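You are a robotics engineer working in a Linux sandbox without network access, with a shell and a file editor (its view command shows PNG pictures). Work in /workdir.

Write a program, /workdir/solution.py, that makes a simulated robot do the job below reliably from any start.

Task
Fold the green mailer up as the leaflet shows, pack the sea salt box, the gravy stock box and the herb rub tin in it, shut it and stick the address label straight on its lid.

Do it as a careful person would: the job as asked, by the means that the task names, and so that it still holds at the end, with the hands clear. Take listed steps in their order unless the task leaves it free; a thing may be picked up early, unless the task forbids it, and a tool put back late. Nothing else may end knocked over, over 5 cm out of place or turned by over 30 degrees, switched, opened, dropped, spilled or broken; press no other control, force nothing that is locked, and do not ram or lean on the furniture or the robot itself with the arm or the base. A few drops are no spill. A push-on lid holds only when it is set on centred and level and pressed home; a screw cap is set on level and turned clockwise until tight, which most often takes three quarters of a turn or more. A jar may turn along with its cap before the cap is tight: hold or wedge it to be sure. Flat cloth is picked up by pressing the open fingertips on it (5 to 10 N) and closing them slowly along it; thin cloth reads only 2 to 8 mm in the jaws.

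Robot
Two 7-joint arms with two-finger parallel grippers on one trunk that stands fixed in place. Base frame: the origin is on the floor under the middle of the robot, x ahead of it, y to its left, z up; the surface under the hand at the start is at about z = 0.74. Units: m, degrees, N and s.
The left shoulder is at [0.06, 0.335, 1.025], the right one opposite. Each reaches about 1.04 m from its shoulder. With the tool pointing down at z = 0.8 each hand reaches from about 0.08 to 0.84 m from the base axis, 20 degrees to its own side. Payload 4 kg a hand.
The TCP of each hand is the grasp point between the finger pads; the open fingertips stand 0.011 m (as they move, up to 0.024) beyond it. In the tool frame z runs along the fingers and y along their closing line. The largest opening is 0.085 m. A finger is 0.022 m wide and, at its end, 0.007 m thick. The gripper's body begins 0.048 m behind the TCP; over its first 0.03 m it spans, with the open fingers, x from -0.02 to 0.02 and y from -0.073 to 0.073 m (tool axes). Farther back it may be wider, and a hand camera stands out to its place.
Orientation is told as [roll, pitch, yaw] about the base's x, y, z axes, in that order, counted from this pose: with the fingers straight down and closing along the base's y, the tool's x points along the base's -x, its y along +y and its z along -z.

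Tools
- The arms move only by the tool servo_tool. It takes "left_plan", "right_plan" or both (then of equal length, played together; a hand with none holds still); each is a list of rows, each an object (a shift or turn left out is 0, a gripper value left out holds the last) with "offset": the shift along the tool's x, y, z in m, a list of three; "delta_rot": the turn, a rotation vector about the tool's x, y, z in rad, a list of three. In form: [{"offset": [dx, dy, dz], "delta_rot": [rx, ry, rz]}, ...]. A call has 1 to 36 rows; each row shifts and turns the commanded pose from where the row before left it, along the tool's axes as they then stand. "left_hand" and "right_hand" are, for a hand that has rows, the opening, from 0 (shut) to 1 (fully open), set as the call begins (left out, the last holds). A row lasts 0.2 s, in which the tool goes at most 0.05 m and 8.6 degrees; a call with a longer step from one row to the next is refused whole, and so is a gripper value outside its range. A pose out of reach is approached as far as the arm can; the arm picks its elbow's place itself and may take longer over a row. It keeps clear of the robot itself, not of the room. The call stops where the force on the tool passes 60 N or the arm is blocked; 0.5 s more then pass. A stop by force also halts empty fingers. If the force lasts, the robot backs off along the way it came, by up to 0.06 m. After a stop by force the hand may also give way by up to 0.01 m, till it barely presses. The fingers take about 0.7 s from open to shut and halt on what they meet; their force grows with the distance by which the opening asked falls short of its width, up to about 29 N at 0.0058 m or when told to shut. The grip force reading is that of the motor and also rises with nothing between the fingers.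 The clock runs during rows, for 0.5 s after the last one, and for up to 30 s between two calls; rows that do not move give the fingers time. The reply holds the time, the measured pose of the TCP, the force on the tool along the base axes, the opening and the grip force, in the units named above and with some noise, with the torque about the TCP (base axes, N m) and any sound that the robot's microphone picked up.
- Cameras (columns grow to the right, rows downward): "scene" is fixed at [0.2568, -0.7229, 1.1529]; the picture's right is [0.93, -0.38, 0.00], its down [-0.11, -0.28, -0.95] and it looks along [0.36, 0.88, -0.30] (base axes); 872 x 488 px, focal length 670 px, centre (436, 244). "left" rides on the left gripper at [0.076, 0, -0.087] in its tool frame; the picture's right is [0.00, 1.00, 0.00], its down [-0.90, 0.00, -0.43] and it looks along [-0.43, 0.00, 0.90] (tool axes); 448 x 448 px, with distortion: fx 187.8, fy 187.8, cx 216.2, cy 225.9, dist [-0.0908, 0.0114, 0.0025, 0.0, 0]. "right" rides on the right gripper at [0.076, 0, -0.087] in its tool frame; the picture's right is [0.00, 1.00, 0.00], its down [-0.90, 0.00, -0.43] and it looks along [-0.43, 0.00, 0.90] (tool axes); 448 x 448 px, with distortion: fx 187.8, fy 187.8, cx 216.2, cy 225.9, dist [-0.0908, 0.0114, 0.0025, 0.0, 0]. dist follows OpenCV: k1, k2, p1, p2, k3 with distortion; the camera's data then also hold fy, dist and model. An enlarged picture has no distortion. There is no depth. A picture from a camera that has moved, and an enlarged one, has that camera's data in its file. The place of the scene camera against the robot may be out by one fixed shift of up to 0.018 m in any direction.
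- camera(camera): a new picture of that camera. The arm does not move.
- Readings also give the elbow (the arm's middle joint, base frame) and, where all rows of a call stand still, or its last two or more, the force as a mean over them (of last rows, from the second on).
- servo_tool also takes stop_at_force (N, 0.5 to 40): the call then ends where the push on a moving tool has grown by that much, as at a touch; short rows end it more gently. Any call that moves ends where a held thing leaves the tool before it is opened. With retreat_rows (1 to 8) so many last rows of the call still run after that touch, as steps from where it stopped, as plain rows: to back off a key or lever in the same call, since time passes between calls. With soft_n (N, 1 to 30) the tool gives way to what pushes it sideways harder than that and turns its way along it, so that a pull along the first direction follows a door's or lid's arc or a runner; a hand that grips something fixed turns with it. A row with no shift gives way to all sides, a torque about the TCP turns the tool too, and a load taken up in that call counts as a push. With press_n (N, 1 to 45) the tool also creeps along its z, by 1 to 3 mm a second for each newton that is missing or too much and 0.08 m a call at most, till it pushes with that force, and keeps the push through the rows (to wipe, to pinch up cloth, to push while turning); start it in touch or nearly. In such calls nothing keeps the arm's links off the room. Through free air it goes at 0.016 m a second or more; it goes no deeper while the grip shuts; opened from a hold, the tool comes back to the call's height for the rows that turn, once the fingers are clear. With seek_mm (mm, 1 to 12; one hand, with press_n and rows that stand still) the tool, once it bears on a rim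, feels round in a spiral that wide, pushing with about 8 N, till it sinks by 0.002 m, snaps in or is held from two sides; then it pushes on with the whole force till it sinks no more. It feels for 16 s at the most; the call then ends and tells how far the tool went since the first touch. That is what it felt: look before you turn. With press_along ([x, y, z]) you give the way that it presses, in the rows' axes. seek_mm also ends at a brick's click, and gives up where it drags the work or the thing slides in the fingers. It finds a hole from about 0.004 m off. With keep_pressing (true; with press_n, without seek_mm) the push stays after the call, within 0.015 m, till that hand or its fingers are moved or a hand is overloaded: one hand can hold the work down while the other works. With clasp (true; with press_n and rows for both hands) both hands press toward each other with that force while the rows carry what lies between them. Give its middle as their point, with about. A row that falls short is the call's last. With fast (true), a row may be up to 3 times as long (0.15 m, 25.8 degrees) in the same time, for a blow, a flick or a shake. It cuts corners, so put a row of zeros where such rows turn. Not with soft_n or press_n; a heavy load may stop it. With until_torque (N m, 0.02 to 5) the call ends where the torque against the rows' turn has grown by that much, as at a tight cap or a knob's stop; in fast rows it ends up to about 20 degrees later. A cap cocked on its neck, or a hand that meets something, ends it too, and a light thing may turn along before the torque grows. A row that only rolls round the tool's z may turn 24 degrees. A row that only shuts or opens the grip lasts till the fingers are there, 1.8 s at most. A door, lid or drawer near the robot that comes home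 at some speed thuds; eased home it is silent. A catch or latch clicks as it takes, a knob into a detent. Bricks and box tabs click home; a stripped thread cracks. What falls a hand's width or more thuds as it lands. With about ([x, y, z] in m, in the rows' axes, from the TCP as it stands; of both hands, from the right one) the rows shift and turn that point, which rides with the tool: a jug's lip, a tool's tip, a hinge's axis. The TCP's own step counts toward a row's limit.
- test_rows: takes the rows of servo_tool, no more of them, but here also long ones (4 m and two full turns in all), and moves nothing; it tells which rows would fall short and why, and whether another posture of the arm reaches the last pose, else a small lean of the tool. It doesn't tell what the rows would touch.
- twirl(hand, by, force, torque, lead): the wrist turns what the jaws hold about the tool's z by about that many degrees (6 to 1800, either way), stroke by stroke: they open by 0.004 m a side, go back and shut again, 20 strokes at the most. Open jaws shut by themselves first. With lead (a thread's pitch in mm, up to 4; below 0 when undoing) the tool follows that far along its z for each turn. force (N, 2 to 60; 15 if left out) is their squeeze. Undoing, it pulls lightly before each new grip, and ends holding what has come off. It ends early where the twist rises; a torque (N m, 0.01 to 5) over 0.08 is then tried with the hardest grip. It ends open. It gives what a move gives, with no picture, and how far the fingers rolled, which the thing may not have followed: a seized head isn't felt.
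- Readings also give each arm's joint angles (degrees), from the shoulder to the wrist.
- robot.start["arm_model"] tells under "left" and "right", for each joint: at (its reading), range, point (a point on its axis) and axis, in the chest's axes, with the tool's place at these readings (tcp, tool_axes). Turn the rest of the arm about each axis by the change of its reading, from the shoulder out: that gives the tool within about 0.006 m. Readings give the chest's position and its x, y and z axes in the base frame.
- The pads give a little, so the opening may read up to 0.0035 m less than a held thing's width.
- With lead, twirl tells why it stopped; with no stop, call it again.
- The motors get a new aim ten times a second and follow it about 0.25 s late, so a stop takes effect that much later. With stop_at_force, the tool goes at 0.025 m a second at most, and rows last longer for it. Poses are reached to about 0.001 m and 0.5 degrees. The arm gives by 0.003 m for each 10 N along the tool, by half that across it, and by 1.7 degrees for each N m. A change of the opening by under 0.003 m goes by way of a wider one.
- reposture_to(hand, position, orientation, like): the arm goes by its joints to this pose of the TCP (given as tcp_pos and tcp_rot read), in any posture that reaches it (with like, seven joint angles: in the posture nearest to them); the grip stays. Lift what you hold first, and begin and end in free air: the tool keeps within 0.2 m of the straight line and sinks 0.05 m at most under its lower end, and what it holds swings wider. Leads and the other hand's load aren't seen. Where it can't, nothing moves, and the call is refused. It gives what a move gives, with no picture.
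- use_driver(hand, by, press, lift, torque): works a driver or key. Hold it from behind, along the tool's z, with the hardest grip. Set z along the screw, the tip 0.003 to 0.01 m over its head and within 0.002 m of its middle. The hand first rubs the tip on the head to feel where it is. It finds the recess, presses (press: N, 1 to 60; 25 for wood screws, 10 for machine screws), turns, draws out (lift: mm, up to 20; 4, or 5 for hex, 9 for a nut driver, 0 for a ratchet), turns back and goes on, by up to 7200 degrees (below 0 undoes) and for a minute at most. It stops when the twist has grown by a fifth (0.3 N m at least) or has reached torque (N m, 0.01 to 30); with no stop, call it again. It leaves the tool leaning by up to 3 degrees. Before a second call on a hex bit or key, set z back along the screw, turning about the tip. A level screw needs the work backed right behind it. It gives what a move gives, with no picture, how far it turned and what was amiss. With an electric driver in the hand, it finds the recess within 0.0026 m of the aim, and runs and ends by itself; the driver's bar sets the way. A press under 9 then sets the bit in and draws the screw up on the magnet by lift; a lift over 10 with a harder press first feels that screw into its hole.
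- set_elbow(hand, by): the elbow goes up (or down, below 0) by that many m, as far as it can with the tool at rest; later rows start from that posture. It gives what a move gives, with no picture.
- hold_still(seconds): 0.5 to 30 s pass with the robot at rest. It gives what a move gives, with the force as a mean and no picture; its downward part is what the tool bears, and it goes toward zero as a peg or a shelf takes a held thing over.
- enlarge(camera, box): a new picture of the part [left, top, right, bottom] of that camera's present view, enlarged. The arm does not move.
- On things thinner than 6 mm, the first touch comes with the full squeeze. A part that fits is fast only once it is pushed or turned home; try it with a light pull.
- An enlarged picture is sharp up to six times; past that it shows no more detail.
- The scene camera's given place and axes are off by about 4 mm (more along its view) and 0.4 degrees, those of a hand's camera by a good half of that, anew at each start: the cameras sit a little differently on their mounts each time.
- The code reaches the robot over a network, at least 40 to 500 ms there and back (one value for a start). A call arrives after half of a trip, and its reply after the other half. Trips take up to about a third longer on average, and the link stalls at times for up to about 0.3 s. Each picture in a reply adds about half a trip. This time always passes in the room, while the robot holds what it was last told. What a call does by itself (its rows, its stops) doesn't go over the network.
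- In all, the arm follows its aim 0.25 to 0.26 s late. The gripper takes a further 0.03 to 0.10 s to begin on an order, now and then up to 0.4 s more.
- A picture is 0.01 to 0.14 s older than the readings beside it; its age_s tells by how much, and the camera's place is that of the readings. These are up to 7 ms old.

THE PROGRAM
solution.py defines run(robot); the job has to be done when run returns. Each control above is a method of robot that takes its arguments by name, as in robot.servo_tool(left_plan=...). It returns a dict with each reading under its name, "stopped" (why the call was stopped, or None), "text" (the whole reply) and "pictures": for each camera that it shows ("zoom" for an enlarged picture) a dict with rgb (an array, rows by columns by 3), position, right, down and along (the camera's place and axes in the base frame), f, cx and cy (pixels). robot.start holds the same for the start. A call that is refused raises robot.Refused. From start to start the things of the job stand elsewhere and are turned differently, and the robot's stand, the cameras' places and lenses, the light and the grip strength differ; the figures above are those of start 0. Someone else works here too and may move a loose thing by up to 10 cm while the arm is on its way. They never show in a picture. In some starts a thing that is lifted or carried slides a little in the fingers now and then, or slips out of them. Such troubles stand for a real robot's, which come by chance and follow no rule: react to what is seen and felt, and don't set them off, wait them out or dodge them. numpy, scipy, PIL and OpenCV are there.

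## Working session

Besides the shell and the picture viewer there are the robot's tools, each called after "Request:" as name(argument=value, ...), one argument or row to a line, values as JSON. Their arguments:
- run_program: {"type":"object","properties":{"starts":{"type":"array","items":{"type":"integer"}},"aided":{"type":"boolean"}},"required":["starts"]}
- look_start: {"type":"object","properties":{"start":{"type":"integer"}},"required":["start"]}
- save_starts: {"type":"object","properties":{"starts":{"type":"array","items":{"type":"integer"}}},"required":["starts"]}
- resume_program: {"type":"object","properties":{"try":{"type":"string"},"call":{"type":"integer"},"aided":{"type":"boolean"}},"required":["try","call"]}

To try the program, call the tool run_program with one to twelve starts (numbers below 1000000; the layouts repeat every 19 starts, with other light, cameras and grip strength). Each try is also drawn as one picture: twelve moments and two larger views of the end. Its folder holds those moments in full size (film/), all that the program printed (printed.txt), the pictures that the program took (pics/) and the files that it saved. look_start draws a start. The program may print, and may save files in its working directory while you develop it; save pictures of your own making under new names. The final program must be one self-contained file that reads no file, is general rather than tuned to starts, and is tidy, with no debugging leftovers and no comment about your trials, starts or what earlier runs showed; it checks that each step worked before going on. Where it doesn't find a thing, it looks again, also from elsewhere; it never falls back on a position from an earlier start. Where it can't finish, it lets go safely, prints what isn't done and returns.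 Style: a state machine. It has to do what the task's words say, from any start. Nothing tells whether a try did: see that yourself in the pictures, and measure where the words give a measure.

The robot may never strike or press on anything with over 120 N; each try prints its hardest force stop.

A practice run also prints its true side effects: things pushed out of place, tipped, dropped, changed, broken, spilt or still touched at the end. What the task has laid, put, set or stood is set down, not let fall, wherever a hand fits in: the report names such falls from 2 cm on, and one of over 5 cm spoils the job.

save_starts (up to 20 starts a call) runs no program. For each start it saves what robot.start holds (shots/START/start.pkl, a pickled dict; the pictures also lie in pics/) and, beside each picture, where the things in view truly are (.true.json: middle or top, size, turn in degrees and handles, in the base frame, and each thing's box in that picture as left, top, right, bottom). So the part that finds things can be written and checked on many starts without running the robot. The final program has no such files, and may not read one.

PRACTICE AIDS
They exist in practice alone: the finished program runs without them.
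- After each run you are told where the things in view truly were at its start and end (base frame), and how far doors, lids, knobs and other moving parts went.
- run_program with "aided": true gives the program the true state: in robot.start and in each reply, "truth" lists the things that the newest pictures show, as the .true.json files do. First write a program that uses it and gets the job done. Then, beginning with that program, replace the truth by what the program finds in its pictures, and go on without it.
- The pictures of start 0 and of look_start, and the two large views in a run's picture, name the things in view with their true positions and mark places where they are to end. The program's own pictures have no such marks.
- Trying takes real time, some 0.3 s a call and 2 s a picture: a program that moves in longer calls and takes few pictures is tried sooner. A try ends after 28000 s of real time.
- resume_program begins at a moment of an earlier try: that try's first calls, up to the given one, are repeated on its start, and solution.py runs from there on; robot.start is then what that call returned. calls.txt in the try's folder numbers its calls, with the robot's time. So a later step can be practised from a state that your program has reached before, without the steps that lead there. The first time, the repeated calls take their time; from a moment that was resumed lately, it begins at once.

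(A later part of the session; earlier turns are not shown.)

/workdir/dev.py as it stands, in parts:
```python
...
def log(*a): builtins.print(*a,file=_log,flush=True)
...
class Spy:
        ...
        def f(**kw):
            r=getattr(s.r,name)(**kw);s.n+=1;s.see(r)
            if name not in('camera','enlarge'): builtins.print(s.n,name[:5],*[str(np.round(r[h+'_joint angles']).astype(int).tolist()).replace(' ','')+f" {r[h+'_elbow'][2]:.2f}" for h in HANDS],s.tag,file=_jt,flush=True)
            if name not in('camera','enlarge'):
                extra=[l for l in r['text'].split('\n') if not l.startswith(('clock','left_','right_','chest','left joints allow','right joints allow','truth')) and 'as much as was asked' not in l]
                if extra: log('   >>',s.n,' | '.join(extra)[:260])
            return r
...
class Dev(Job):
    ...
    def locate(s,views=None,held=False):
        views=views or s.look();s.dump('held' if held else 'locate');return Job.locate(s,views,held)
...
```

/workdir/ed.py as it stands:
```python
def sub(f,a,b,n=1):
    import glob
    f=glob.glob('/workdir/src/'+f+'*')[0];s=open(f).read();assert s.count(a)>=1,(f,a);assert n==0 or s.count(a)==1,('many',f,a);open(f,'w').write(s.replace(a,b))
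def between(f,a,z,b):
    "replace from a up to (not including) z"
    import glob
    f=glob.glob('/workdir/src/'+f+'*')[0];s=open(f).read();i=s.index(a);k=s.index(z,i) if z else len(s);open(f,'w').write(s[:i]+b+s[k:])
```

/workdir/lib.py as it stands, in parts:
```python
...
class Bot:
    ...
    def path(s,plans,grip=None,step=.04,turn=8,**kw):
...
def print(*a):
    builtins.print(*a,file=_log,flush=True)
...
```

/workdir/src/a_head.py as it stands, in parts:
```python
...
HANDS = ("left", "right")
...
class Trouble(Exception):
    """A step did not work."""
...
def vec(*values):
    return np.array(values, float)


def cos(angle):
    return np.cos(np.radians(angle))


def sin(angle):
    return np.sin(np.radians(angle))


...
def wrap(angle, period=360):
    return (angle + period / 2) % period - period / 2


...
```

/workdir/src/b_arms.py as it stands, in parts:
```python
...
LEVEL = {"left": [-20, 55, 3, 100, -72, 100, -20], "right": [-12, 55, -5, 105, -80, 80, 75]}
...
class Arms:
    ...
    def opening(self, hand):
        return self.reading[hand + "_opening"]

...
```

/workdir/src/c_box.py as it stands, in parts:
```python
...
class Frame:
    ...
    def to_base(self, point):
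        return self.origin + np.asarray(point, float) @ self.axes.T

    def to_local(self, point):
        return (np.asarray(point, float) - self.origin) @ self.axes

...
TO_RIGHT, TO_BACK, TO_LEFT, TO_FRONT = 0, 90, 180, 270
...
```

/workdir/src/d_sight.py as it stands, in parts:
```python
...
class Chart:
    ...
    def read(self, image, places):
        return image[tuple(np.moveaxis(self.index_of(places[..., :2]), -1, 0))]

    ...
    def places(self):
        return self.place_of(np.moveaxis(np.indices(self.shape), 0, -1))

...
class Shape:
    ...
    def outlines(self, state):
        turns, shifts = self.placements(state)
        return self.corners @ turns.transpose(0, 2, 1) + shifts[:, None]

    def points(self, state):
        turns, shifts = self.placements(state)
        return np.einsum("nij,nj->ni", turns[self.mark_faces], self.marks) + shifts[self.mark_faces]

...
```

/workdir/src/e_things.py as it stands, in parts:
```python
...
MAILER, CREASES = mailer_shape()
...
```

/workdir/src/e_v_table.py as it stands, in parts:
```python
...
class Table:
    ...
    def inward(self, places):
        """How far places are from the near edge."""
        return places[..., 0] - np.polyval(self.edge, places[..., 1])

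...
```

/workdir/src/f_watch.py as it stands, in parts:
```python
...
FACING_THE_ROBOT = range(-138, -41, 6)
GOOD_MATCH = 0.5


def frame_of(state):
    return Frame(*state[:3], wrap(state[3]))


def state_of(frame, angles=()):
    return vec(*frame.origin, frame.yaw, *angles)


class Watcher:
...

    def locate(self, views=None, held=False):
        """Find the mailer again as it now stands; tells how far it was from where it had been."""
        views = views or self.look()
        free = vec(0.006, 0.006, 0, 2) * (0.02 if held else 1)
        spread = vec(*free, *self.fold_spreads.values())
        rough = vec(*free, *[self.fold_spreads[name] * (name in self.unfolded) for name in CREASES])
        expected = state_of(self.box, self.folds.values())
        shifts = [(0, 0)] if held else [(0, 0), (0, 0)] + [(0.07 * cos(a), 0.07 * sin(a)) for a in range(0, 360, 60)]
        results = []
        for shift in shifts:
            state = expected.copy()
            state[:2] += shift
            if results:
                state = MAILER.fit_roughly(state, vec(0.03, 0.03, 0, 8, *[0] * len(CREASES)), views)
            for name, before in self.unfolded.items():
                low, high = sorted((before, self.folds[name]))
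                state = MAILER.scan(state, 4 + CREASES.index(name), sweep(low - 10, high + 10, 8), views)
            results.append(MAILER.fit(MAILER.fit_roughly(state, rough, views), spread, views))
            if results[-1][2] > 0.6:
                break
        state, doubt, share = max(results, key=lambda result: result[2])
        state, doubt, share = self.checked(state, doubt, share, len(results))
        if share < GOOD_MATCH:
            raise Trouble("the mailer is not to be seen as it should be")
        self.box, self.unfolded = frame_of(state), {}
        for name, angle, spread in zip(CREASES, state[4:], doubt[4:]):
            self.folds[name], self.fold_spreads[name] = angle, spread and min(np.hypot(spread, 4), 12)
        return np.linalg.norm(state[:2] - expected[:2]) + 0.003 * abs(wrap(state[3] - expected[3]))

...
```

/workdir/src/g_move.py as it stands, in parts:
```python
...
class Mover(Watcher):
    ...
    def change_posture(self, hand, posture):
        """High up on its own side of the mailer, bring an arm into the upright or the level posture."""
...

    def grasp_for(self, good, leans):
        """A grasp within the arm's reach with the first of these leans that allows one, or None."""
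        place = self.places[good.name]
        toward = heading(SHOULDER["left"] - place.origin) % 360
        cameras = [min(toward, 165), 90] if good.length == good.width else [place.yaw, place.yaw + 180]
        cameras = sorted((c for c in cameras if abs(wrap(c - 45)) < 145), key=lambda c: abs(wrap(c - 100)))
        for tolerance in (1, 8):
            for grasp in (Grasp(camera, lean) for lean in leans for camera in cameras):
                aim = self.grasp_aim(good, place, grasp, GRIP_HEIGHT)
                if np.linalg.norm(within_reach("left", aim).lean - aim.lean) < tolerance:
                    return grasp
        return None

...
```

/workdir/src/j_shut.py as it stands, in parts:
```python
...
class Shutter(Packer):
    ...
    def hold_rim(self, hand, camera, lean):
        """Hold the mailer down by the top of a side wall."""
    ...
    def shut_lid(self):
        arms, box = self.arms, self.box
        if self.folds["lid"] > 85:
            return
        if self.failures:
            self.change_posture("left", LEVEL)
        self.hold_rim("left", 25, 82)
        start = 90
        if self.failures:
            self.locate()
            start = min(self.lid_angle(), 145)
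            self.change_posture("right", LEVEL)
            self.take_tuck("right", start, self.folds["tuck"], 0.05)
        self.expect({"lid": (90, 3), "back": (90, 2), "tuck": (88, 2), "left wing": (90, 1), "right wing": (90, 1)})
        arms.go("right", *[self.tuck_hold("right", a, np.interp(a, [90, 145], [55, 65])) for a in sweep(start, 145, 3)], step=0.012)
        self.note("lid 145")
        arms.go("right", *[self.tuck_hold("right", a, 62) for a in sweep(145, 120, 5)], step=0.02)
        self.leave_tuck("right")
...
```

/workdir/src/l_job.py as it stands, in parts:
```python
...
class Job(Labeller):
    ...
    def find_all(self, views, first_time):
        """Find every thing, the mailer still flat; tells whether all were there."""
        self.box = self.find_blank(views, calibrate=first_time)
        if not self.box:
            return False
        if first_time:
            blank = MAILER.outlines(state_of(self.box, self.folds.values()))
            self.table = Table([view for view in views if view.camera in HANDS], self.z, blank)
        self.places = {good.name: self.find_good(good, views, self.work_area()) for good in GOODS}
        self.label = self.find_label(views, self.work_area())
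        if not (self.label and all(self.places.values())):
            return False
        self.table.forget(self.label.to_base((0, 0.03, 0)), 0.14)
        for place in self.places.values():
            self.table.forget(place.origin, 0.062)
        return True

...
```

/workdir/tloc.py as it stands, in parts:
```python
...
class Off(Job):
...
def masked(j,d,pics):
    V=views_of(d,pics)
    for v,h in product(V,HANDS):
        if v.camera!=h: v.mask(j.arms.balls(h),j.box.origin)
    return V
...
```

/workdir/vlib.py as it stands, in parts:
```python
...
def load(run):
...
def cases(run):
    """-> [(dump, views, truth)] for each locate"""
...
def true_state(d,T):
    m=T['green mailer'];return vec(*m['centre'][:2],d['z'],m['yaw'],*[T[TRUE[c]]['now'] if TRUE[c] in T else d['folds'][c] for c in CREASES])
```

```bash
cd /workdir && grep -n "held=True" src/*; for d in runs/06[89]_* runs/076_*; do awk '/== fold the lid/{p=1} /== shut/{p=0} p && /loc #/' $d/log.txt | cut -c1-100 | sed -n '2p' | sed "s/^/${d:5}/"; done; sed -n '1,400p' src/h_fold.py | grep -n "def " 
```

```text
src/j_shut.py:122:        self.locate(held=True)
068_start21  loc #377 s0.71 n1 e[0,1],-0.3 moved[1,0] L1/-0 T58/58 lw88/88 rw88/89 rt81/88 ri98/91
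068_start23  loc #360 s0.60 n1 e[0,1],-0.1 moved[1,-1] L-4/-5 T52/60 lw94/88 rw88/89
068_start28  loc #354 s0.68 n1 e[1,3],0.3 moved[3,-1] L-1/-0 T54/58 lw90/88 rw87/90 rt81/87 ri98/92
068_start30  loc #367 s0.72 n1 e[1,0],0.2 moved[0,-1] L-1/-3 T56/58 lw91/90 rw88/89 rt81/88 ri98/91
068_start32  loc #365 s0.54 n1 e[2,0],-0.2 moved[0,-3] L-7/-5 T50/60 lw86/89 rw89/89 rt81/88 ri98/91
068_start37  loc #347 s0.68 n1 e[1,2],0.0 moved[2,-2] L0/-1 T52/58 lw90/89 rw88/92
068_start45  loc #451 s0.68 n1 e[-1,2],-0.4 moved[3,0] L-3/-3 T60/58 lw89/88 rw87/89 rt81/87 ri98/93
068_start46  loc #367 s0.76 n1 e[0,0],-0.2 moved[0,0] L-2/-3 T59/59 lw87/89 rw89/90
068_start58  loc #400 s0.65 n1 e[1,0],-0.6 moved[0,-1] L-6/-5 T54/60 lw85/91 rw89/91
068_start64  loc #501 s0.72 n1 e[0,0],0.3 moved[1,-1] L-0/1 T58/57 lw86/89 rw88/89 rt81/86
069_start41  loc #378 s0.75 n1 e[1,-1],0.0 moved[-1,-1] L-3/-4 T62/60 lw88/90 rw88/90 rt81/87 ri98/93
069_start43  loc #384 s0.58 n1 e[1,2],-0.3 moved[2,-1] L0/2 T57/57 lw93/86 rw87/89 rt81/92! ri98/87!
069_start48  loc #347 s0.65 n1 e[0,3],-0.1 moved[3,-1] L-1/-1 T54/58 lw91/90 rw86/90
069_start50  loc #368 s0.64 n1 e[1,0],0.2 moved[0,-1] L-5/-5 T52/61 lw89/89 rw87/89
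069_start52  loc #394 s0.70 n1 e[1,0],0.4 moved[0,-1] L-4/-4 T54/60 lw88/90 rw89/90 rt81/93! ri98/86!
069_start54  loc #350 s0.70 n1 e[1,2],-0.2 moved[2,-1] L-3/-3 T59/59 lw89/91 rw87/90 rt81/86 ri98/93
069_start65  loc #364 s0.75 n1 e[-1,-2],0.5 moved[-2,1] L-2/-4 T56/59 lw83/89 rw89/89
069_start77  loc #363 s0.65 n1 e[0,0],0.1 moved[0,-1] L-0/-1 T56/59 lw89/88 rw87/88 rt81/86
069_start84  loc #362 s0.57 n1 e[2,0],-0.1 moved[0,-3] L0/-0 T58/59 lw90/88 rw87/88
069_start96  loc #360 s0.63 n1 e[0,0],0.2 moved[0,-1] L-2/-1 T50/59 lw90/89 rw90/90
076_start200  loc #355 s0.53 n1 e[1,0],0.3 moved[0,-2] L2/2 T54/58 lw90/87 rw88/90
076_start201  loc #369 s0.69 n1 e[1,-1],0.6 moved[-1,-2] L1/0 T58/58 lw90/89 rw88/88 rt81/87 ri98/92
076_start204  loc #424 s0.66 n1 e[1,-1],0.2 moved[-1,-1] L-2/-0 T54/58 lw92/90 rw91/90
076_start211  loc #339 s0.70 n1 e[0,1],0.4 moved[1,0] L-4/-4 T53/59 lw88/89 rw88/89 rt81/86 ri98/93
076_start213  loc #350 s0.47 n1 e[3,-1],0.1 moved[-1,-4] L-6/-3 T58/61 lw89/92 rw94/92 BAD
076_start219  loc #348 s0.63 n1 e[1,2],-0.5 moved[2,-1] L-3/-4 T60/60 lw94/90 rw88/90 rt81/86 ri98/93
076_start221  loc #361 s0.73 n1 e[0,1],-0.7 moved[1,-1] L-4/-4 T60/59 lw88/89 rw89/89
076_start223  loc #396 s0.70 n1 e[0,-1],-0.4 moved[0,0] L-1/0 T58/57 lw86/88 rw91/91 rt81/92! ri98/87!
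076_start233  loc #376 s0.57 n1 e[2,1],-0.3 moved[1,-2] L-4/-1 T57/59 lw89/89 rw87/89
076_start55  loc #363 s0.54 n1 e[1,3],-0.1 moved[3,-1] L-0/-1 T59/59 lw95/89 rw86/90 rt81/87 ri98/93
076_start62  loc #543 s0.61 n1 e[1,-2],0.5 moved[-2,-2] L-7/-5 T58/60 lw94/89 rw89/89
076_start65  loc #361 s0.70 n1 e[0,-1],0.3 moved[-1,0] L2/1 T55/58 lw82/90 rw88/89
8:    def __init__(self, u, v):
12:    def swing(self, point, angle):
17:    def angle_of(self, point):
31:    def pin(self, hand, out, v, lean, force=22, opening=0.04):
50:    def catch_edge(self, hand, crease, first, second, tilt, height):
64:        def at(angle, squeeze, lean, lag, depth=dip, finger=0):
69:        def push():
95:    def lift_back(self, hand):
101:        def rising(a, squeeze):
108:    def before_front(self, a, radius, depth, lean):
112:    def behind_back(self, a, u, radius, lean):
116:    def go_round(self, hand, v, camera, grip=0.0):
125:    def lift_front(self):
135:    def set_front(self):
144:    def set_back(self):
149:        def on_wing(a, clear=0.0):
158:    def overfold(self, hand, crease, behind, start, goal):
173:    def fold_ear(self, hand, end):
178:        def at(a, radius=radius, w=0.016):
190:    def lift_side(self, hand):
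198:        def on_top(a, radius, lean):
209:    def straighten_back(self, hand, goal):
213:        def at(a, u=0.115):
221:    def roll_side(self, hand):
225:        def outer(w, opening, lean=0, gap=0.001):
248:    def withdraw(self, hand):
264:    def hold_front(self, hand):
268:        def at(v, w):
288:    def crease_back(self):
303:    def crease_front(self):
312:    def stand_wall(self, wall):
320:    def fold_ears(self, hand):
336:    def upright_back(self, hand):
343:    def raise_side(self, hand):
354:    def lock_side(self, hand):
```

```bash
cd /workdir && awk '/== pack the gravy/{p=1} /== fold the lid/{p=0} p' runs/076_start62/log.txt | cut -c1-200; cat > t1.py <<'E'
from vlib import *
run='runs/076_start62'
last=None
for l in open(run+'/truth.jsonl'):
    n,tag,t=json.loads(l)
    for x in t:
        if x['name'].startswith('gravy'):
            k=(x['centre'],x['yaw'],x['tilt'])
            if k!=last: print(n,k);last=k
E
python3 t1.py
```

```text
== pack the gravy stock box #333 t571 real975
  saw gravy #338 ('[644,409,740]', 120, 'box', '[-283,205]') ('e', '[0,-1]', np.float64(0.0)) False
  saw gravy #342 ('[696,395,740]', 120, 'box', '[-269,256]') ('e', '[-25,4]', np.float64(-4.9)) False
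  saw gravy #346 ('[740,385,740]', 129, 'box', '[-259,301]') ('e', '[1,-2]', np.float64(-0.1)) False
  saw gravy #350 ('[740,385,740]', 129, 'box', '[-259,301]') ('e', '[1,-2]', np.float64(-0.2)) False
   gripped #353 l[-271,292,8] F[1,0,0] o40
   >> 355 heard: thud
  loc #358 s0.74 n1 e[1,0],-0.5 moved[0,-1]
   >> 359 stopped in row 1 (left hand): the held thing left the tool; the commanded pose is now the measured one
TROUBLE the gravy stock box slipped out of the hand
   at #360 l[-138,-32,117] F[0,0,0] o0 [-13,23,-31,117,17,44,107] r[242,-19,111] F[0,1,0] o34 [1,34,-43,105,29,52,123] box[0,-1,1] y0 t0 B~91 F~90 L=-5 lbe=90 lfe=90 rbe~90 rfe~90 lo=90 lt=80 li=99 ro
  loc #374 s0.64 n1 e[1,0],-0.3 moved[0,-1]
== pack the gravy stock box #374 t632 real1042
  loc #379 s0.69 n1 e[1,0],-0.6 moved[0,-1] T-8/1
   area 0 #379
  saw gravy #384 None None ([0.413, 0.265, 0.748], True)
  saw gravy #394 ('[414,264,740]', 44, 'box', '[-139,-25]') ('e', '[1,-1]', np.float64(-0.0)) False
TROUBLE a finger came down on the gravy stock box
   at #397 l[-150,-13,31] F[0,-1,1] o68 [22,33,18,121,-21,28,-32] r[406,57,263] F[1,1,0] o85 [11,20,7,88,-3,72,-4] box[1,-1,1] y-0 t0 B=91 F=90 L=-5 lbe=90 lfe~90 rbe~90 rfe~90 lo=90 lt=80 li=99 ro~90
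  loc #412 s0.66 n1 e[1,0],0.4 moved[1,-1]
== pack the gravy stock box #412 t692 real1107
  loc #417 s0.75 n1 e[1,1],0.3 moved[0,-1] T-7/1
   area 0 #417
  saw gravy #422 ('[414,264,740]', 44, 'box', '[-139,-25]') ('e', '[1,-1]', np.float64(0.2)) False
  saw gravy #426 ('[414,264,740]', 44, 'box', '[-140,-25]') ('e', '[1,-1]', np.float64(-0.1)) False
TROUBLE a finger came down on the gravy stock box
   at #429 l[-150,-13,31] F[0,1,0] o68 [18,33,14,121,-17,28,-36] r[279,-19,165] F[0,0,1] o85 [6,24,-26,105,12,54,113] box[1,-1,1] y-0 t0 B=91 F=90 L=-5 lbe=90 lfe~90 rbe~90 rfe~90 lo=90 lt=80 li=99 ro
  loc #444 s0.65 n1 e[1,0],0.4 moved[1,-1]
== pack the gravy stock box #444 t738 real1153
  loc #449 s0.73 n1 e[1,0],0.3 moved[0,-1] T-6/1
   area 0 #449
  saw gravy #454 None None ([0.413, 0.265, 0.748], True)
   >> 462 stops so far: 1, the hardest at 64 N | stopped in row 8 (left hand): the force on the tool passed its limit at 64 N (the readings are from after the stop); the commanded pose is now the meas
TROUBLE the arm was stopped: stopped in row 8 (left hand): the force on the tool passed its limit at 64 N (the readings are from after the stop); the commanded pose is now the measured one
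   at #463 l[-167,14,103] F[-2,0,0] o68 [16,24,17,118,-16,36,-40] r[406,59,263] F[0,-1,0] o85 [12,20,9,88,-3,72,-3] box[6,-1,1] y-2 t0 B=91 F=90 L=-6 lbe=90 lfe~90 rbe~90 rfe~90 lo=90 lt=80 li=99 ro~9
   >> 465 stops so far: 1, the hardest at 64 N
   >> 466 stops so far: 1, the hardest at 64 N
   >> 467 stops so far: 1, the hardest at 64 N
   >> 468 stops so far: 1, the hardest at 64 N
   >> 469 stops so far: 1, the hardest at 64 N
   >> 470 stops so far: 1, the hardest at 64 N
   >> 471 stops so far: 1, the hardest at 64 N
   >> 472 stops so far: 1, the hardest at 64 N
   >> 473 stops so far: 1, the hardest at 64 N
   >> 474 stops so far: 1, the hardest at 64 N
  loc #477 s0.67 n1 e[2,0],-0.4 moved[5,0]
== pack the gravy stock box #477 t789 real1204
   >> 478 stops so far: 1, the hardest at 64 N
   >> 479 stops so far: 1, the hardest at 64 N
  loc #482 s0.72 n1 e[1,0],-0.5 moved[0,-2] T-6/1
   area 0 #482
   >> 483 stops so far: 1, the hardest at 64 N
   >> 484 stops so far: 1, the hardest at 64 N
   >> 485 stops so far: 1, the hardest at 64 N
  saw gravy #487 ('[415,264,740]', 44, 'box', '[-144,-33]') ('e', '[2,-1]', np.float64(0.1)) False
   >> 488 stops so far: 1, the hardest at 64 N
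   >> 489 stops so far: 1, the hardest at 64 N
  saw gravy #491 ('[414,264,740]', 44, 'box', '[-144,-34]') ('e', '[1,-1]', np.float64(-0.1)) False
   >> 492 stops so far: 1, the hardest at 64 N
   >> 493 stops so far: 1, the hardest at 64 N
   >> 494 stops so far: 1, the hardest at 64 N
   gripped #494 l[-154,-22,8] F[1,0,0] o40
   >> 495 stops so far: 1, the hardest at 64 N
   >> 496 stops so far: 1, the hardest at 64 N
  loc #499 s0.74 n1 e[1,0],-0.4 moved[0,-1] T-6/1
   >> 500 stops so far: 1, the hardest at 64 N
   >> 501 stops so far: 1, the hardest at 64 N
   >> 502 stops so far: 1, the hardest at 64 N
   down #502 l[2,-10,29] F[-1,0,-1] o40
   >> 503 stops so far: 1, the hardest at 64 N
   >> 504 stops so far: 1, the hardest at 64 N
   >> 505 stops so far: 1, the hardest at 64 N
   >> 506 stops so far: 1, the hardest at 64 N
  loc #509 s0.74 n1 e[1,0],-0.6 moved[0,-1] T-5/1
   area 36 #509
   >> 510 stops so far: 1, the hardest at 64 N
0 ([0.425, 0.409, 0.748], 94.0, 0)
30 ([0.424, 0.408, 0.776], 94.0, 0)
31 ([0.644, 0.409, 0.776], 120.0, 0)
32 ([0.644, 0.41, 0.749], 120.0, 0)
33 ([0.644, 0.41, 0.748], 120.0, 0)
340 ([0.696, 0.396, 0.748], 120.0, 0)
341 ([0.701, 0.395, 0.748], 120.0, 0)
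342 ([0.721, 0.391, 0.749], 125.0, 0)
343 ([0.739, 0.387, 0.748], 129.0, 0)
353 ([0.74, 0.387, 0.749], 129.0, 0)
354 ([0.739, 0.387, 0.776], 129.0, 0)
355 ([0.413, 0.265, 0.748], -136.0, 0)
494 ([0.415, 0.263, 0.748], -137.0, 0)
495 ([0.414, 0.264, 0.775], -137.0, 0)
496 ([0.428, 0.27, 0.859], 42.0, 0)
497 ([0.428, 0.269, 0.859], 42.0, 0)
500 ([0.443, 0.118, 0.825], -3.0, 0)
501 ([0.445, 0.116, 0.793], -3.0, 0)
502 ([0.446, 0.116, 0.769], -3.0, 0)
503 ([0.447, 0.118, 0.76], -2.0, 28)
520 ([0.447, 0.119, 0.76], -2.0, 28)
523 ([0.447, 0.119, 0.76], -2.0, 27)
526 ([0.446, 0.119, 0.76], -2.0, 27)
530 ([0.447, 0.119, 0.76], -2.0, 27)
531 ([0.446, 0.119, 0.76], -2.0, 27)
539 ([0.446, 0.12, 0.76], -2.0, 27)
548 ([0.447, 0.12, 0.76], -1.0, 27)
558 ([0.448, 0.119, 0.751], 4.0, 0)
559 ([0.447, 0.119, 0.751], 3.0, 0)
579 ([0.447, 0.115, 0.751], 3.0, 0)
580 ([0.446, 0.119, 0.752], 20.0, 0)
581 ([0.446, 0.119, 0.751], 20.0, 0)
613 ([0.446, 0.12, 0.751], 20.0, 0)
614 ([0.446, 0.119, 0.751], 20.0, 0)
631 ([0.446, 0.119, 0.752], 20.0, 0)
632 ([0.446, 0.119, 0.751], 20.0, 0)
633 ([0.446, 0.119, 0.752], 20.0, 1)
634 ([0.446, 0.119, 0.751], 20.0, 0)
645 ([0.446, 0.119, 0.752], 20.0, 0)
646 ([0.446, 0.119, 0.751], 20.0, 0)
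```

```bash
cd /workdir && cat > t3.py <<'E'
import glob,re,json,numpy as np
for run in sorted(glob.glob('runs/0[6-9]*_start*')):
    try: L=open(run+'/log.txt').read().split('\n');C={int(l.split()[0]):float(l.split()[1]) for l in open(run+'/calls.txt') if l[0].isdigit()}
    except Exception as e: continue
    g=None
    for i,l in enumerate(L):
        m=re.match(r'\s+gripped #(\d+)',l)
        if m: g=int(m[1]);gl=l;th=None
        m=re.match(r'\s+>> (\d+) .*thud',l)
        if m: th=int(m[1])
        if 'slipped' in l and g:
            a=re.search(r'#(\d+) (l\S+)',L[i+1]);n=int(a[1])
            nxt=[x for x in L[i:] if x.startswith('  saw') and 'box' in x]
            print(run[5:],l[12:22],'grip',gl.split()[2],'calls',th and th-g,n-g,'t',[round(C.get(k,0)-C.get(g,0),1) for k in range(g+1,n)],'at',a[2],nxt and nxt[0].split("'box',")[1][:14])
E
python3 t3.py | cut -c1-200
```

```text
064_start5 gravy stoc grip l[-295,204,8] calls None 3 t [1.0, 3.3] at l[-282,-9,112]  '[-277,129]')
065_start2 gravy stoc grip l[-337,100,9] calls None 3 t [1.1, 3.1] at l[-257,-33,118]  '[-314,23]') 
067_start29 sea salt b grip l[-345,217,8] calls None 3 t [1.1, 3.5] at l[-314,92,77]  '[-325,148]')
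067_start33 gravy stoc grip l[-401,215,9] calls None 2 t [1.2] at l[-401,215,35]  '[-389,222]')
068_start21 gravy stoc grip l[-338,101,9] calls 2 3 t [1.0, 8.6] at l[-196,-31,117]  '[-293,-27]')
068_start45 sea salt b grip l[-347,35,8] calls None 3 t [1.0, 4.2] at l[-285,-24,111]  '[-306,-3]') 
068_start45 herb rub t grip l[-264,169,7] calls None 3 t [1.0, 3.2] at l[-268,111,56]  '[-265,142]')
068_start64 sea salt b grip l[-348,31,8] calls 2 3 t [1.0, 5.3] at l[-203,-27,115]  '[-281,-28]')
068_start64 sea salt b grip l[-281,-26,7] calls 2 3 t [1.0, 8.2] at l[-148,-23,117]  '[-192,-25]')
068_start64 gravy stoc grip l[-303,337,7] calls None 3 t [1.2, 3.9] at l[-286,114,86]  '[-299,214]')
068_start64 gravy stoc grip l[-303,201,9] calls None 3 t [1.0, 4.3] at l[-294,115,66]  '[-283,152]')
069_start52 sea salt b grip l[-336,-24,9] calls None 3 t [1.3, 6.6] at l[-296,-28,94]  '[-304,-27]')
076_start204 gravy stoc grip l[-398,219,9] calls None 3 t [1.2, 4.1] at l[-357,131,64]  '[-370,165]')
076_start204 gravy stoc grip l[-385,168,8] calls None 2 t [2.0] at l[-384,167,33]  '[-372,167]')
076_start223 gravy stoc grip l[-395,213,8] calls None 3 t [1.3, 3.6] at l[-371,162,51]  '[-381,191]')
076_start62 gravy stoc grip l[-271,292,8] calls 2 7 t [0.9, 8.3, 8.4, 8.5, 8.7, 9.6] at l[-138,-32,117]  '[-139,-25]')
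```

```bash
cd /workdir && cat tloc.py; sed -n '246,364p' src/h_fold.py
```

```text
"""offline replay of locate on dumped cases: tloc.py run-glob"""
exec(open('/workdir/vlib.py').read())
class Off(Job):
    def __init__(s,d):
        s.__dict__.update(pickle.loads(pickle.dumps(d)));s.arms=Arms.__new__(Arms);s.arms.reading=d['reading']
    def checked(s,state,doubt,share,n): s.out=state,share,n;return state,doubt,1
def masked(j,d,pics):
    V=views_of(d,pics)
    for v,h in product(V,HANDS):
        if v.camera!=h: v.mask(j.arms.balls(h),j.box.origin)
    return V
if __name__=='__main__':
  for run in sorted(glob.glob(f'/workdir/runs/{sys.argv[1]}')):
    run=os.path.basename(run);E=[];t0=time.time()
    for d,pics,T in cases(run):
        if d['tag']=='hanging' or 'green mailer' not in T: continue
        j=Off(d);j.locate(masked(j,d,pics),d['tag']=='held');s,share,n=j.out;t=true_state(d,T)
        e=(s-t);e[3]=wrap(e[3]);E.append([np.linalg.norm(e[:2])*1e3,abs(e[3]),share])
        bad=[f"{SHORT[TRUE[c]]}{s[4+k]:.0f}/{t[4+k]:.0f}" for k,c in enumerate(CREASES) if TRUE[c] in T and abs(e[4+k])>8 and d['fold_spreads'][c]]
        if bad or E[-1][0]>2.5 or E[-1][1]>1 or share<.6: print(run,d['n'],f"e{E[-1][0]:.1f} y{e[3]:.1f} s{share:.2f} n{n}",*bad)
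    if E: print(run,len(E),np.mean(E,0).round(2),round(time.time()-t0))
        self.note("done", [hand])

    def withdraw(self, hand):
        """Take a hand up and out to its own side of the mailer."""
        now = self.arms.aim(hand, fingertips())
        u, v, w = self.box.to_local(now.point)
        rest = self.box.aim((SIDE[hand] * 0.24, -0.02, 0.11), TO_FRONT)
        if np.linalg.norm(now.point - rest.point) > 0.02:
            if self.arms.opening(hand) < 0.01 and abs(u) < HALF_LENGTH:
                self.arms.stay(hand, 2, grip=0.03)
            w = max(w, 0.11)
            self.arms.go(hand, now._replace(point=self.box.to_base((u, v, w))),
                         now._replace(point=self.box.to_base((SIDE[hand] * max(0.24, abs(u)), v, w))),
                         rest, grip=self.arms.opening(hand) + 0.003)
        if self.arms.twisted(hand):
            self.change_posture(hand, UPRIGHT)
            self.arms.go(hand, rest)

    def hold_front(self, hand):
        """Pinch the front wall, bring it upright and bear down on it."""
        arms = self.arms

        def at(v, w):
            return self.box.aim((SIDE[hand] * 0.05, v, w), OUTWARD[hand], (SIDE[hand] * 10, 0))

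        if np.linalg.norm(arms.tip(hand) - at(-HALF_WIDTH, 0.045).point) < 0.015 and arms.opening(hand) < 0.008:
            return
        for other in HANDS:
            self.withdraw(other)
        arms.go(hand, self.box.aim((SIDE[hand] * 0.22, -0.07, 0.11), OUTWARD[hand]), at(-0.071, 0.1), grip=0.05)
        if self.locate() > 0.012:
            raise Trouble("the mailer has moved")
        arms.settle(hand)
        arms.go(hand, at(-0.07, 0.05), at(-HALF_WIDTH, 0.047), step=0.015)
        arms.stay(hand, 3, grip=0.0)
        arms.shift(hand, vec(0, 0, -0.007), step=0.004)
        self.note("holding")
        if not 0.001 < arms.opening(hand) < 0.008:
            raise Trouble("the front wall is not in the hand")
        self.fix({"front": 90})
        self.locate()

    def crease_back(self):
        if self.folds["back"] > 25:
            return
        reach = {hand: np.linalg.norm(wrist_of(self.box.aim(WING_EDGE[0] * (side * 1.2, 1, 1), TO_BACK)) - SHOULDER[hand])
                 for hand, side in SIDE.items()}
        hand = "right" if reach["right"] < max(0.7, reach["left"]) else "left"
        self.pin(OTHER[hand], 0.05, -0.028, 20)
        self.expect({"back": (45, 8), "lid": (3, 4), f"{hand} wing": (3, 4), "tuck": (0, 2)})
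        self.lift_back(hand)
        if hand == "left":
            self.go_round("left", 0, TO_LEFT, 0.04)
            self.withdraw("right")
        self.locate()
        self.require("back", 25)

    def crease_front(self):
        if self.folds["front"] > 18:
            return
        self.pin("left", 0.05, 0.005, 20)
        self.expect({"front": (35, 8)})
        self.lift_front()
        self.locate()
        self.require("front", 18)

    def stand_wall(self, wall):
        self.pin("left", 0.218, 0, 25, 26, 0.075)
        self.expect({wall: (90, 6), f"left {wall} ear": (-30, 8), f"right {wall} ear": (-30, 8)})
        self.set_front() if wall == "front" else self.set_back()
        self.go_round("right", 0.12, TO_FRONT)
        self.locate()
        self.require(wall, 86 if wall == "back" and not self.failures else 72, 108)

    def fold_ears(self, hand):
        if hand == "right":
            self.pin("left", 0.218, 0, 25, 26, 0.075)
        else:
            self.hold_front("right")
        ears = {f"{hand} back ear": 1, f"{hand} front ear": -1}
        self.go_round(hand, 0.12, TO_FRONT)
        for ear, end in ears.items():
            if self.folds[ear] < 65:
                wall = "back" if end > 0 else "front"
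                self.expect({ear: (85, 4)} | ({wall: (78, 8)} if self.fold_spreads[wall] else {}))
                self.fold_ear(hand, end)
        self.locate()
        for ear in ears:
            self.require(ear, 65)

    def upright_back(self, hand):
        for goal in (94, 98):
            if self.folds["back"] < 86:
                self.expect({"back": (89, 4)})
                self.straighten_back(hand, goal)
                self.locate()

    def raise_side(self, hand):
        if self.folds[f"{hand} wall"] > 25:
            return
        self.hold_front(OTHER[hand])
        self.upright_back(hand)
        self.expect({f"{hand} wall": (50, 10), f"{hand} top": (45, 10), f"{hand} inner": (15, 10)})
        self.arms.clicks = 0
        self.lift_side(hand)
        self.locate()
        self.require(f"{hand} wall", 25)

    def lock_side(self, hand):
        self.hold_front(OTHER[hand])
        self.upright_back(hand)
        self.withdraw(hand)
        self.expect({f"{hand} wall": (55, 10), f"{hand} top": (45, 10), f"{hand} inner": (65, 15)})
        self.roll_side(hand)
        if self.arms.clicks < 2:
            raise Trouble(f"the tabs of the {hand} side did not click home")
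        self.fix({f"{hand} {part}": angle for part, angle in LOCKED.items()})
        self.withdraw(hand)
        self.locate()
```

```bash
cd /workdir && cat > t4.py <<'E'
from tloc import *
R=[]
for run in sorted(glob.glob('/workdir/runs/076*')+glob.glob('/workdir/runs/069*')):
    run=os.path.basename(run)
    for d,pics,T in cases(run):
        if d['tag']!='held' or 'green mailer' not in T: continue
        o=[]
        for held in (True,False):
            j=Off(d);j.locate(masked(j,d,pics),held);s,share,n=j.out;t=true_state(d,T)
            e=(s-t);e[3]=wrap(e[3]);k=[4+CREASES.index(h+' wing') for h in HANDS]
            o.append(f"e{(j.box.axes.T@vec(*e[:2],0)*1e3).round()[:2]} y{e[3]:.1f} s{share:.2f} n{n} w{e[k].round()} L{e[4+CREASES.index('lid')]:.0f} T{e[4+CREASES.index('tuck')]:.0f}")
        print(run,d['n'],*o,sep=' | ',flush=True)
E
time python3 t4.py
```

```text
069_start41 | 378 | e[1. 1.] y0.0 s0.75 n1 w[-2. -1.] L1 T2 | e[ 0. -0.] y-0.4 s0.82 n1 w[-1. -2.] L1 T1
069_start43 | 384 | e[-1.  1.] y-0.3 s0.57 n1 w[ 7. -2.] L-2 T0 | e[ 4. -1.] y-0.0 s0.80 n1 w[2. 2.] L1 T-0
069_start48 | 347 | e[-3.  0.] y-0.0 s0.66 n1 w[ 1. -4.] L0 T-4 | e[-1. -0.] y0.0 s0.71 n1 w[-1. -2.] L1 T-6
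069_start50 | 368 | e[-0.  1.] y0.2 s0.64 n1 w[ 1. -2.] L0 T-9 | e[0. 0.] y0.6 s0.65 n1 w[ 2. -2.] L1 T-7
069_start52 | 394 | e[0. 1.] y0.4 s0.70 n1 w[-2. -0.] L0 T-6 | e[ 3. -0.] y0.6 s0.82 n1 w[-4.  2.] L2 T-1
069_start54 | 350 | e[-2.  1.] y-0.2 s0.71 n1 w[-1. -4.] L1 T0 | e[-1.  0.] y-0.3 s0.72 n1 w[-3. -2.] L1 T-0
069_start65 | 364 | e[ 2. -1.] y0.5 s0.76 n1 w[-8. -0.] L2 T-3 | e[ 1. -1.] y0.6 s0.73 n1 w[-5. -1.] L2 T-4
069_start77 | 363 | e[-0.  0.] y0.1 s0.66 n1 w[ 1. -2.] L1 T-3 | e[ 1. -0.] y0.4 s0.69 n1 w[ 2. -1.] L2 T-4
069_start84 | 362 | e[-0.  2.] y-0.1 s0.58 n1 w[ 2. -1.] L0 T-1 | e[1. 0.] y0.2 s0.63 n1 w[ 2. -1.] L2 T0
069_start96 | 360 | e[-0.  0.] y0.2 s0.65 n1 w[ 2. -0.] L-1 T-8 | e[ 0. -1.] y0.6 s0.68 n1 w[ 2. -1.] L1 T-4
076_start200 | 355 | e[-0.  1.] y0.3 s0.53 n1 w[ 3. -2.] L1 T-4 | e[-0. -1.] y1.2 s0.60 n1 w[ 6. -3.] L1 T-3
076_start201 | 369 | e[1. 1.] y0.6 s0.69 n1 w[1. 0.] L0 T-0 | e[3. 0.] y0.7 s0.83 n1 w[0. 2.] L1 T1
076_start204 | 424 | e[1. 1.] y0.2 s0.66 n1 w[2. 1.] L-1 T-4 | e[ 3. -1.] y0.8 s0.83 n1 w[2. 2.] L1 T-4
076_start211 | 339 | e[-1. -0.] y0.4 s0.70 n1 w[-0. -1.] L-0 T-6 | e[ 0. -2.] y0.2 s0.79 n1 w[-1. -0.] L1 T-8
076_start213 | 350 | e[1. 3.] y0.1 s0.47 n1 w[-3.  2.] L-3 T-3 | e[ 1. -1.] y-0.2 s0.65 n1 w[-2.  6.] L-0 T-6
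076_start213 | 400 | e[ -1. -19.] y1.2 s0.19 n1 w[13. -0.] L2 T7 | e[1. 0.] y-0.2 s0.75 n1 w[-3.  0.] L0 T11
076_start213 | 450 | e[  1. -20.] y1.4 s0.25 n1 w[ 8. -1.] L7 T1 | e[2. 0.] y-0.2 s0.75 n1 w[-3.  0.] L0 T7
076_start213 | 500 | e[  2. -17.] y2.1 s0.20 n1 w[12. -0.] L4 T14 | e[2. 1.] y-0.1 s0.74 n1 w[-2.  0.] L1 T4
076_start213 | 550 | e[  0. -12.] y2.6 s0.32 n1 w[11. -2.] L3 T11 | e[ 2. -0.] y0.3 s0.68 n1 w[-0.  0.] L0 T-2
076_start219 | 348 | e[-2.  1.] y-0.5 s0.63 n1 w[ 4. -2.] L0 T0 | e[ 1. -1.] y-0.2 s0.70 n1 w[2. 0.] L2 T-0
076_start221 | 361 | e[-1.  0.] y-0.7 s0.73 n1 w[-1. -0.] L-0 T1 | e[-0. -0.] y-0.3 s0.75 n1 w[-2.  0.] L1 T1
076_start223 | 396 | e[ 1. -0.] y-0.4 s0.70 n1 w[-2.  0.] L-1 T1 | e[ 3. -0.] y0.5 s0.82 n1 w[-4.  1.] L-1 T1
076_start233 | 376 | e[-1.  2.] y-0.3 s0.57 n1 w[ 0. -1.] L-3 T-2 | e[ 1. -0.] y0.2 s0.81 n1 w[-0. -1.] L2 T-2
076_start55 | 363 | e[-3.  1.] y-0.1 s0.54 n1 w[ 6. -4.] L1 T0 | e[ 1. -1.] y0.7 s0.64 n1 w[ 4. -0.] L1 T1
076_start62 | 543 | e[2. 1.] y0.5 s0.61 n1 w[5. 0.] L-2 T-2 | e[ 4. -1.] y0.4 s0.66 n1 w[3. 2.] L2 T2
076_start65 | 361 | e[1. 0.] y0.3 s0.70 n1 w[-8. -0.] L1 T-3 | e[-0. -0.] y0.7 s0.74 n1 w[-8. -2.] L1 T-3
real	0m40.929s
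user	0m38.470s
sys	0m1.291s
```

```bash
cd /workdir && grep -h "  loc #" runs/06[89]_*/log.txt runs/076_*/log.txt | awk '{print $3}' | sort | uniq -c | head -24 | tr '\n' ' '; echo; grep "  loc #.*BAD" runs/06[89]_*/log.txt runs/076_*/log.txt | cut -c1-150; cat src/k_label.py | sed -n '1,210p' | grep -n "def \|locate"
```

```text
      1 s0.19       1 s0.20       1 s0.25       1 s0.32       1 s0.47       1 s0.50       2 s0.53       4 s0.54       3 s0.55       2 s0.56       9 s0.57       4 s0.58      12 s0.59      14 s0.60      19 s0.61      28 s0.62      31 s0.63      23 s0.64      31 s0.65      31 s0.66      44 s0.67      47 s0.68      56 s0.69      51 s0.70 
runs/068_start46/log.txt:  loc #410 s0.71 n1 e[23,0],28.2~ moved[-11,-21] BAD
runs/076_start213/log.txt:  loc #350 s0.47 n1 e[3,-1],0.1 moved[-1,-4] L-6/-3 T58/61 lw89/92 rw94/92 BAD
runs/076_start213/log.txt:  loc #400 s0.19 n1 e[-19,1],1.2 moved[1,19] L15/14 T53/46 lw105/92! rw93/93 rt81/88 ri98/91 BAD
runs/076_start213/log.txt:  loc #450 s0.25 n1 e[-20,-1],1.4 moved[-1,20] L22/15 T47/46 lw100/92 rw93/94 rt81/88 ri98/91 BAD
runs/076_start213/log.txt:  loc #500 s0.20 n1 e[-17,-1],2.1 moved[-2,18] L17/13 T62/48! lw103/92! rw94/94 rt81/92! ri98/87! BAD
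runs/076_start213/log.txt:  loc #550 s0.32 n1 e[-11,1],2.6 moved[0,12] L15/12 T60/49! lw103/92! rw93/95 rt81/92! ri98/87! BAD
15:def label_hold(label, slant, offset=(0, 0, 0), tilt=0):
27:def strain(aim):
35:def label_place(box):
42:    def __init__(self, robot):
46:    def label_plan(self):
63:    def label_at(self, frame, views, raised=(0, 0), spread=(0.003, 0.003, 0.001, 2, 0, 0)):
69:    def sight_label(self, views):
79:    def ready_box(self):
83:            self.locate(views)
92:    def ease_off(self, way, steps):
106:    def peel_label(self):
109:        def at(offset=(0, 0, 0)):
135:    def return_label(self):
140:    def hanging_label(self, wanted):
154:    def lay_label(self):
157:        def at(w):
160:        def pressing(u, v, w, lean=(-40, 10)):
168:        self.locate()
193:    def press_label(self):
203:        self.locate(views)
```

```bash
cd /workdir && cat src/e_v_table.py && cat > t5.py <<'E'
from vlib import *
for run in sorted(glob.glob('/workdir/runs/076*')+glob.glob('/workdir/runs/069*')):
    fs=sorted(glob.glob(run+'/state_*.pkl'),key=lambda f:int(f.split('_')[-1][:-4]))
    if len(fs)<13: continue
    d=pickle.load(open(fs[12],'rb'));b=d['box'];t=d['table']
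    print(run[-8:],[round(float(t.inward(b.to_base((u,-.03,0))))*1e3) for u in (0,-.15,-.28,-.35)],t.chart.cell,[(b.to_local(p.origin)[:2]*1e3).round().astype(int).tolist() for p in d['places'].values()])
E
python3 t5.py
```

```text
# ---------------------------------------------------------------------------- the table

class Table:
    """The table top: its near edge, and the places on it that are not bare."""

    def __init__(self, views, z, blank):
        self.chart = chart = Chart(0.004)
        seen = np.array([chart.lay(view, ~view.own_hand() & (view.brightness > 0), z) > 0.99 for view in views])
        plain = np.array([chart.lay(view, view.plain(), z) > 0.5 for view in views])
        greys = np.array([chart.lay(view, np.clip(view.rgb[..., 0], 0.7, 1), z) for view in views])
        from_blank = chart.distance_to(chart.paint(blank))
        hidden = ~(np.roll(seen, -2, 1) & np.roll(seen, 2, 1)) | (from_blank < 0.02)
        rises = np.ma.array(np.roll(greys, -2, 1) - np.roll(greys, 2, 1), mask=hidden)
        self.edge = self.find_edge(np.ma.median(rises, 0).filled(0))
        bare = (plain & seen).sum(0) >= np.maximum(1, 0.4 * seen.sum(0))
        taken = ~bare & (from_blank > 0.01) & (self.inward(chart.places()) > 0.02)
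        self.taken = cv2.morphologyEx(taken.astype(np.uint8), cv2.MORPH_OPEN, np.ones((2, 2))) > 0

    def find_edge(self, rises):
        """The straight line at which the brightness rises most, going away from the robot."""
        y = np.arange(-0.5, 0.55, 0.01)
        lines = np.array([(slope, x) for slope in np.arange(-0.15, 0.151, 0.005) for x in np.arange(0.22, 0.55, 0.002)])
        x = lines[:, :1] * y + lines[:, 1:]
        along = self.chart.read(rises, np.stack([x, 0 * x + y], -1))
        return lines[np.clip(along, -0.15, 0.15).sum(1).argmax()]

    def inward(self, places):
        """How far places are from the near edge."""
        return places[..., 0] - np.polyval(self.edge, places[..., 1])

    def forget(self, place, radius):
        """Strike out a thing that is kept track of by itself, and any specks."""
        taken = self.taken & (self.chart.distance_from(place) > radius)
        _, blobs, stats, _ = cv2.connectedComponentsWithStats(taken.astype(np.uint8))
        self.taken = taken & (stats[blobs, cv2.CC_STAT_AREA] > 60)

    def room(self, polygons):
        """For each cell, the distance to the nearest fixed thing or polygon; negative within one."""
        taken = self.taken | (self.chart.paint(polygons) > 0)
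        return self.chart.distance_to(taken) - self.chart.distance_to(~taken)


def cheapest_path(cost, first, last):
    """The cheapest way through a grid of costs, never going back along its first axis."""
    nodes = np.arange(cost.size).reshape(cost.shape)
    tails, heads, weights = [], [], []
    for step in product((0, 1), (-1, 0, 1), (-1, 0, 1)):
        if any(step):
            inner = np.s_[:len(cost) - step[0], 1:-1, 1:-1]
            tails.append(nodes[inner].ravel())
            heads.append(np.roll(nodes, np.negative(step), (0, 1, 2))[inner].ravel())
            weights.append(np.linalg.norm(step) * cost.ravel()[heads[-1]])
    graph = csr_matrix((np.concatenate(weights), (np.concatenate(tails), np.concatenate(heads))), (cost.size,) * 2)
    before = dijkstra(graph, indices=nodes[first], return_predecessors=True)[1]
    path = [nodes[last]]
    while before[path[-1]] >= 0:
        path.append(before[path[-1]])
    return np.column_stack(np.unravel_index(path[::-1], cost.shape))
_start41 [89, 88, 87, 86] 0.004 [[-269, 158], [-353, -54], [-353, 54]]
_start43 [91, 83, 76, 72] 0.004 [[-396, -20], [-314, 110], [-271, 215]]
_start48 [88, 83, 80, 78] 0.004 [[-339, 219], [-333, 60], [-257, 293]]
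_start50 [88, 85, 83, 82] 0.004 [[-265, 128], [-369, -27], [-300, 234]]
_start52 [90, 86, 83, 81] 0.004 [[-337, -25], [-275, 196], [-384, 222]]
_start54 [88, 85, 82, 81] 0.004 [[-354, -40], [-392, 139], [-305, 253]]
_start55 [89, 90, 91, 91] 0.004 [[-327, 108], [-259, 241], [-499, 179]]
_start65 [61, 56, 52, 50] 0.004 [[-349, 15], [-251, 291], [-249, 185]]
_start77 [53, 46, 41, 37] 0.004 [[-269, 155], [-245, 383], [-333, 68]]
_start84 [56, 53, 49, 48] 0.004 [[-349, 14], [-254, 292], [-250, 186]]
_start96 [68, 60, 53, 49] 0.004 [[-266, 147], [-243, 374], [-332, 60]]
start200 [85, 83, 82, 81] 0.004 [[-346, 212], [-337, 54], [-266, 287]]
start201 [88, 84, 80, 78] 0.004 [[-287, 129], [-473, 200], [-270, 246]]
start204 [89, 85, 82, 80] 0.004 [[-342, -24], [-276, 197], [-388, 225]]
start211 [83, 81, 78, 77] 0.004 [[-370, 15], [-277, 237], [-327, 112]]
start213 [92, 88, 85, 83] 0.004 [[-353, 20], [-361, 241], [-260, 144]]
start219 [87, 82, 78, 76] 0.004 [[-341, 217], [-336, 58], [-258, 291]]
start221 [88, 86, 84, 83] 0.004 [[-269, 126], [-373, -28], [-304, 233]]
start223 [91, 88, 86, 85] 0.004 [[-338, -27], [-275, 192], [-382, 220]]
start233 [84, 76, 68, 64] 0.004 [[-394, -10], [-312, 118], [-266, 223]]
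_start55 [88, 84, 80, 78] 0.004 [[-325, 120], [-253, 250], [-497, 198]]
_start62 [88, 86, 85, 85] 0.004 [[-394, -30], [-316, 102], [-281, 208]]
_start65 [63, 59, 55, 53] 0.004 [[-349, 16], [-253, 289], [-251, 183]]
```

```bash
cd /workdir && cp -r src bak/src_076 && cat ed.py && cat > e1.py <<'E'
from ed import *
# ---- locate: always free, lower bar for the mailer
sub('f_','''    def locate(self, views=None, held=False):''','''    def mailer_state(self):
        return state_of(self.box, self.folds.values())

    def locate(self, views=None):''')
sub('f_','''        free = vec(0.006, 0.006, 0, 2) * (0.02 if held else 1)
''','''        free = vec(0.006, 0.006, 0, 2)
''')
sub('f_','''        expected = state_of(self.box, self.folds.values())
        shifts = [(0, 0)] if held else [(0, 0), (0, 0)] + [(0.07 * cos(a), 0.07 * sin(a)) for a in range(0, 360, 60)]
        results = []
        for shift in shifts:
''','''        expected, results = self.mailer_state(), []
        for shift in [(0, 0), (0, 0)] + [(0.07 * cos(a), 0.07 * sin(a)) for a in range(0, 360, 60)]:
''')
sub('f_','''        if share < GOOD_MATCH:
            raise Trouble("the mailer is not''','''        if share < FAIR_MATCH:
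            raise Trouble("the mailer is not''')
sub('f_','GOOD_MATCH = 0.5\n','FAIR_MATCH, GOOD_MATCH = 0.4, 0.5       # shares of an outline that are found in the pictures\n')
sub('l_','MAILER.outlines(state_of(self.box, self.folds.values()))','MAILER.outlines(self.mailer_state())')
sub('j_','''        self.locate(held=True)
        for hand in HANDS:''','''        before = state_of(self.box)
        if self.locate() < 0.012:
            # So near the lid, the cameras tell the mailer's place no better than it was known.
            self.box = frame_of((before + state_of(self.box)) / 2)
        for hand in HANDS:''')
sub('j_','''        arms = self.arms
        self.hold_rim("right", TO_FRONT, 25)
''','''        arms = self.arms
        if min(self.folds[hand + " wing"] for hand in HANDS) >= 72:
            return
        self.hold_rim("right", TO_FRONT, 25)
''')
sub('j_','''        if self.failures:
            self.change_posture("left", LEVEL)
        self.hold_rim("left", 25, 82)
        start = 90
        if self.failures:
''','''        tuck_held = arms.opening("right") < 0.008 and not self.failures
        if not tuck_held:
            self.change_posture("left", LEVEL)
        self.hold_rim("left", 25, 82)
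        start = 90
        if not tuck_held:
''')
# ---- picking
between('g_','''    def grasp_for(self''','''        toward = heading''','''    def hemmed_in(self, good):
        """Whether the raised parts of the mailer, or another good, leave the open hand no room round a good."""
        place = self.places[good.name].origin
        edges = MAILER.points(self.mailer_state())
        limits = [(edge, 0.1) for edge in edges[edges[:, 2] > self.z + 0.05]]
        limits += [(other.origin, 0.07) for name, other in self.places.items() if name != good.name]
        return any(np.linalg.norm((point - place)[:2]) < least for point, least in limits)

    def grasp_for(self, good, leans):
        """A grasp within the arm's reach with the first of these leans that allows one, or None."""
        place = self.places[good.name]
''')
E
python3 e1.py; sed -n '/def hemmed_in/,/def packing_leans/p' src/g_move.py
```

```text
def sub(f,a,b,n=1):
    import glob
    f=glob.glob('/workdir/src/'+f+'*')[0];s=open(f).read();assert s.count(a)>=1,(f,a);assert n==0 or s.count(a)==1,('many',f,a);open(f,'w').write(s.replace(a,b))
def between(f,a,z,b):
    "replace from a up to (not including) z"
    import glob
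    f=glob.glob('/workdir/src/'+f+'*')[0];s=open(f).read();i=s.index(a);k=s.index(z,i) if z else len(s);open(f,'w').write(s[:i]+b+s[k:])
    def hemmed_in(self, good):
        """Whether the raised parts of the mailer, or another good, leave the open hand no room round a good."""
        place = self.places[good.name].origin
        edges = MAILER.points(self.mailer_state())
        limits = [(edge, 0.1) for edge in edges[edges[:, 2] > self.z + 0.05]]
        limits += [(other.origin, 0.07) for name, other in self.places.items() if name != good.name]
        return any(np.linalg.norm((point - place)[:2]) < least for point, least in limits)

    def grasp_for(self, good, leans):
        """A grasp within the arm's reach with the first of these leans that allows one, or None."""
        place = self.places[good.name]
        toward = heading(SHOULDER["left"] - place.origin) % 360
        cameras = [min(toward, 165), 90] if good.length == good.width else [place.yaw, place.yaw + 180]
        cameras = sorted((c for c in cameras if abs(wrap(c - 45)) < 145), key=lambda c: abs(wrap(c - 100)))
        for tolerance in (1, 8):
            for grasp in (Grasp(camera, lean) for lean in leans for camera in cameras):
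                aim = self.grasp_aim(good, place, grasp, GRIP_HEIGHT)
                if np.linalg.norm(within_reach("left", aim).lean - aim.lean) < tolerance:
                    return grasp
        return None

    def packing_leans(self, good):
```

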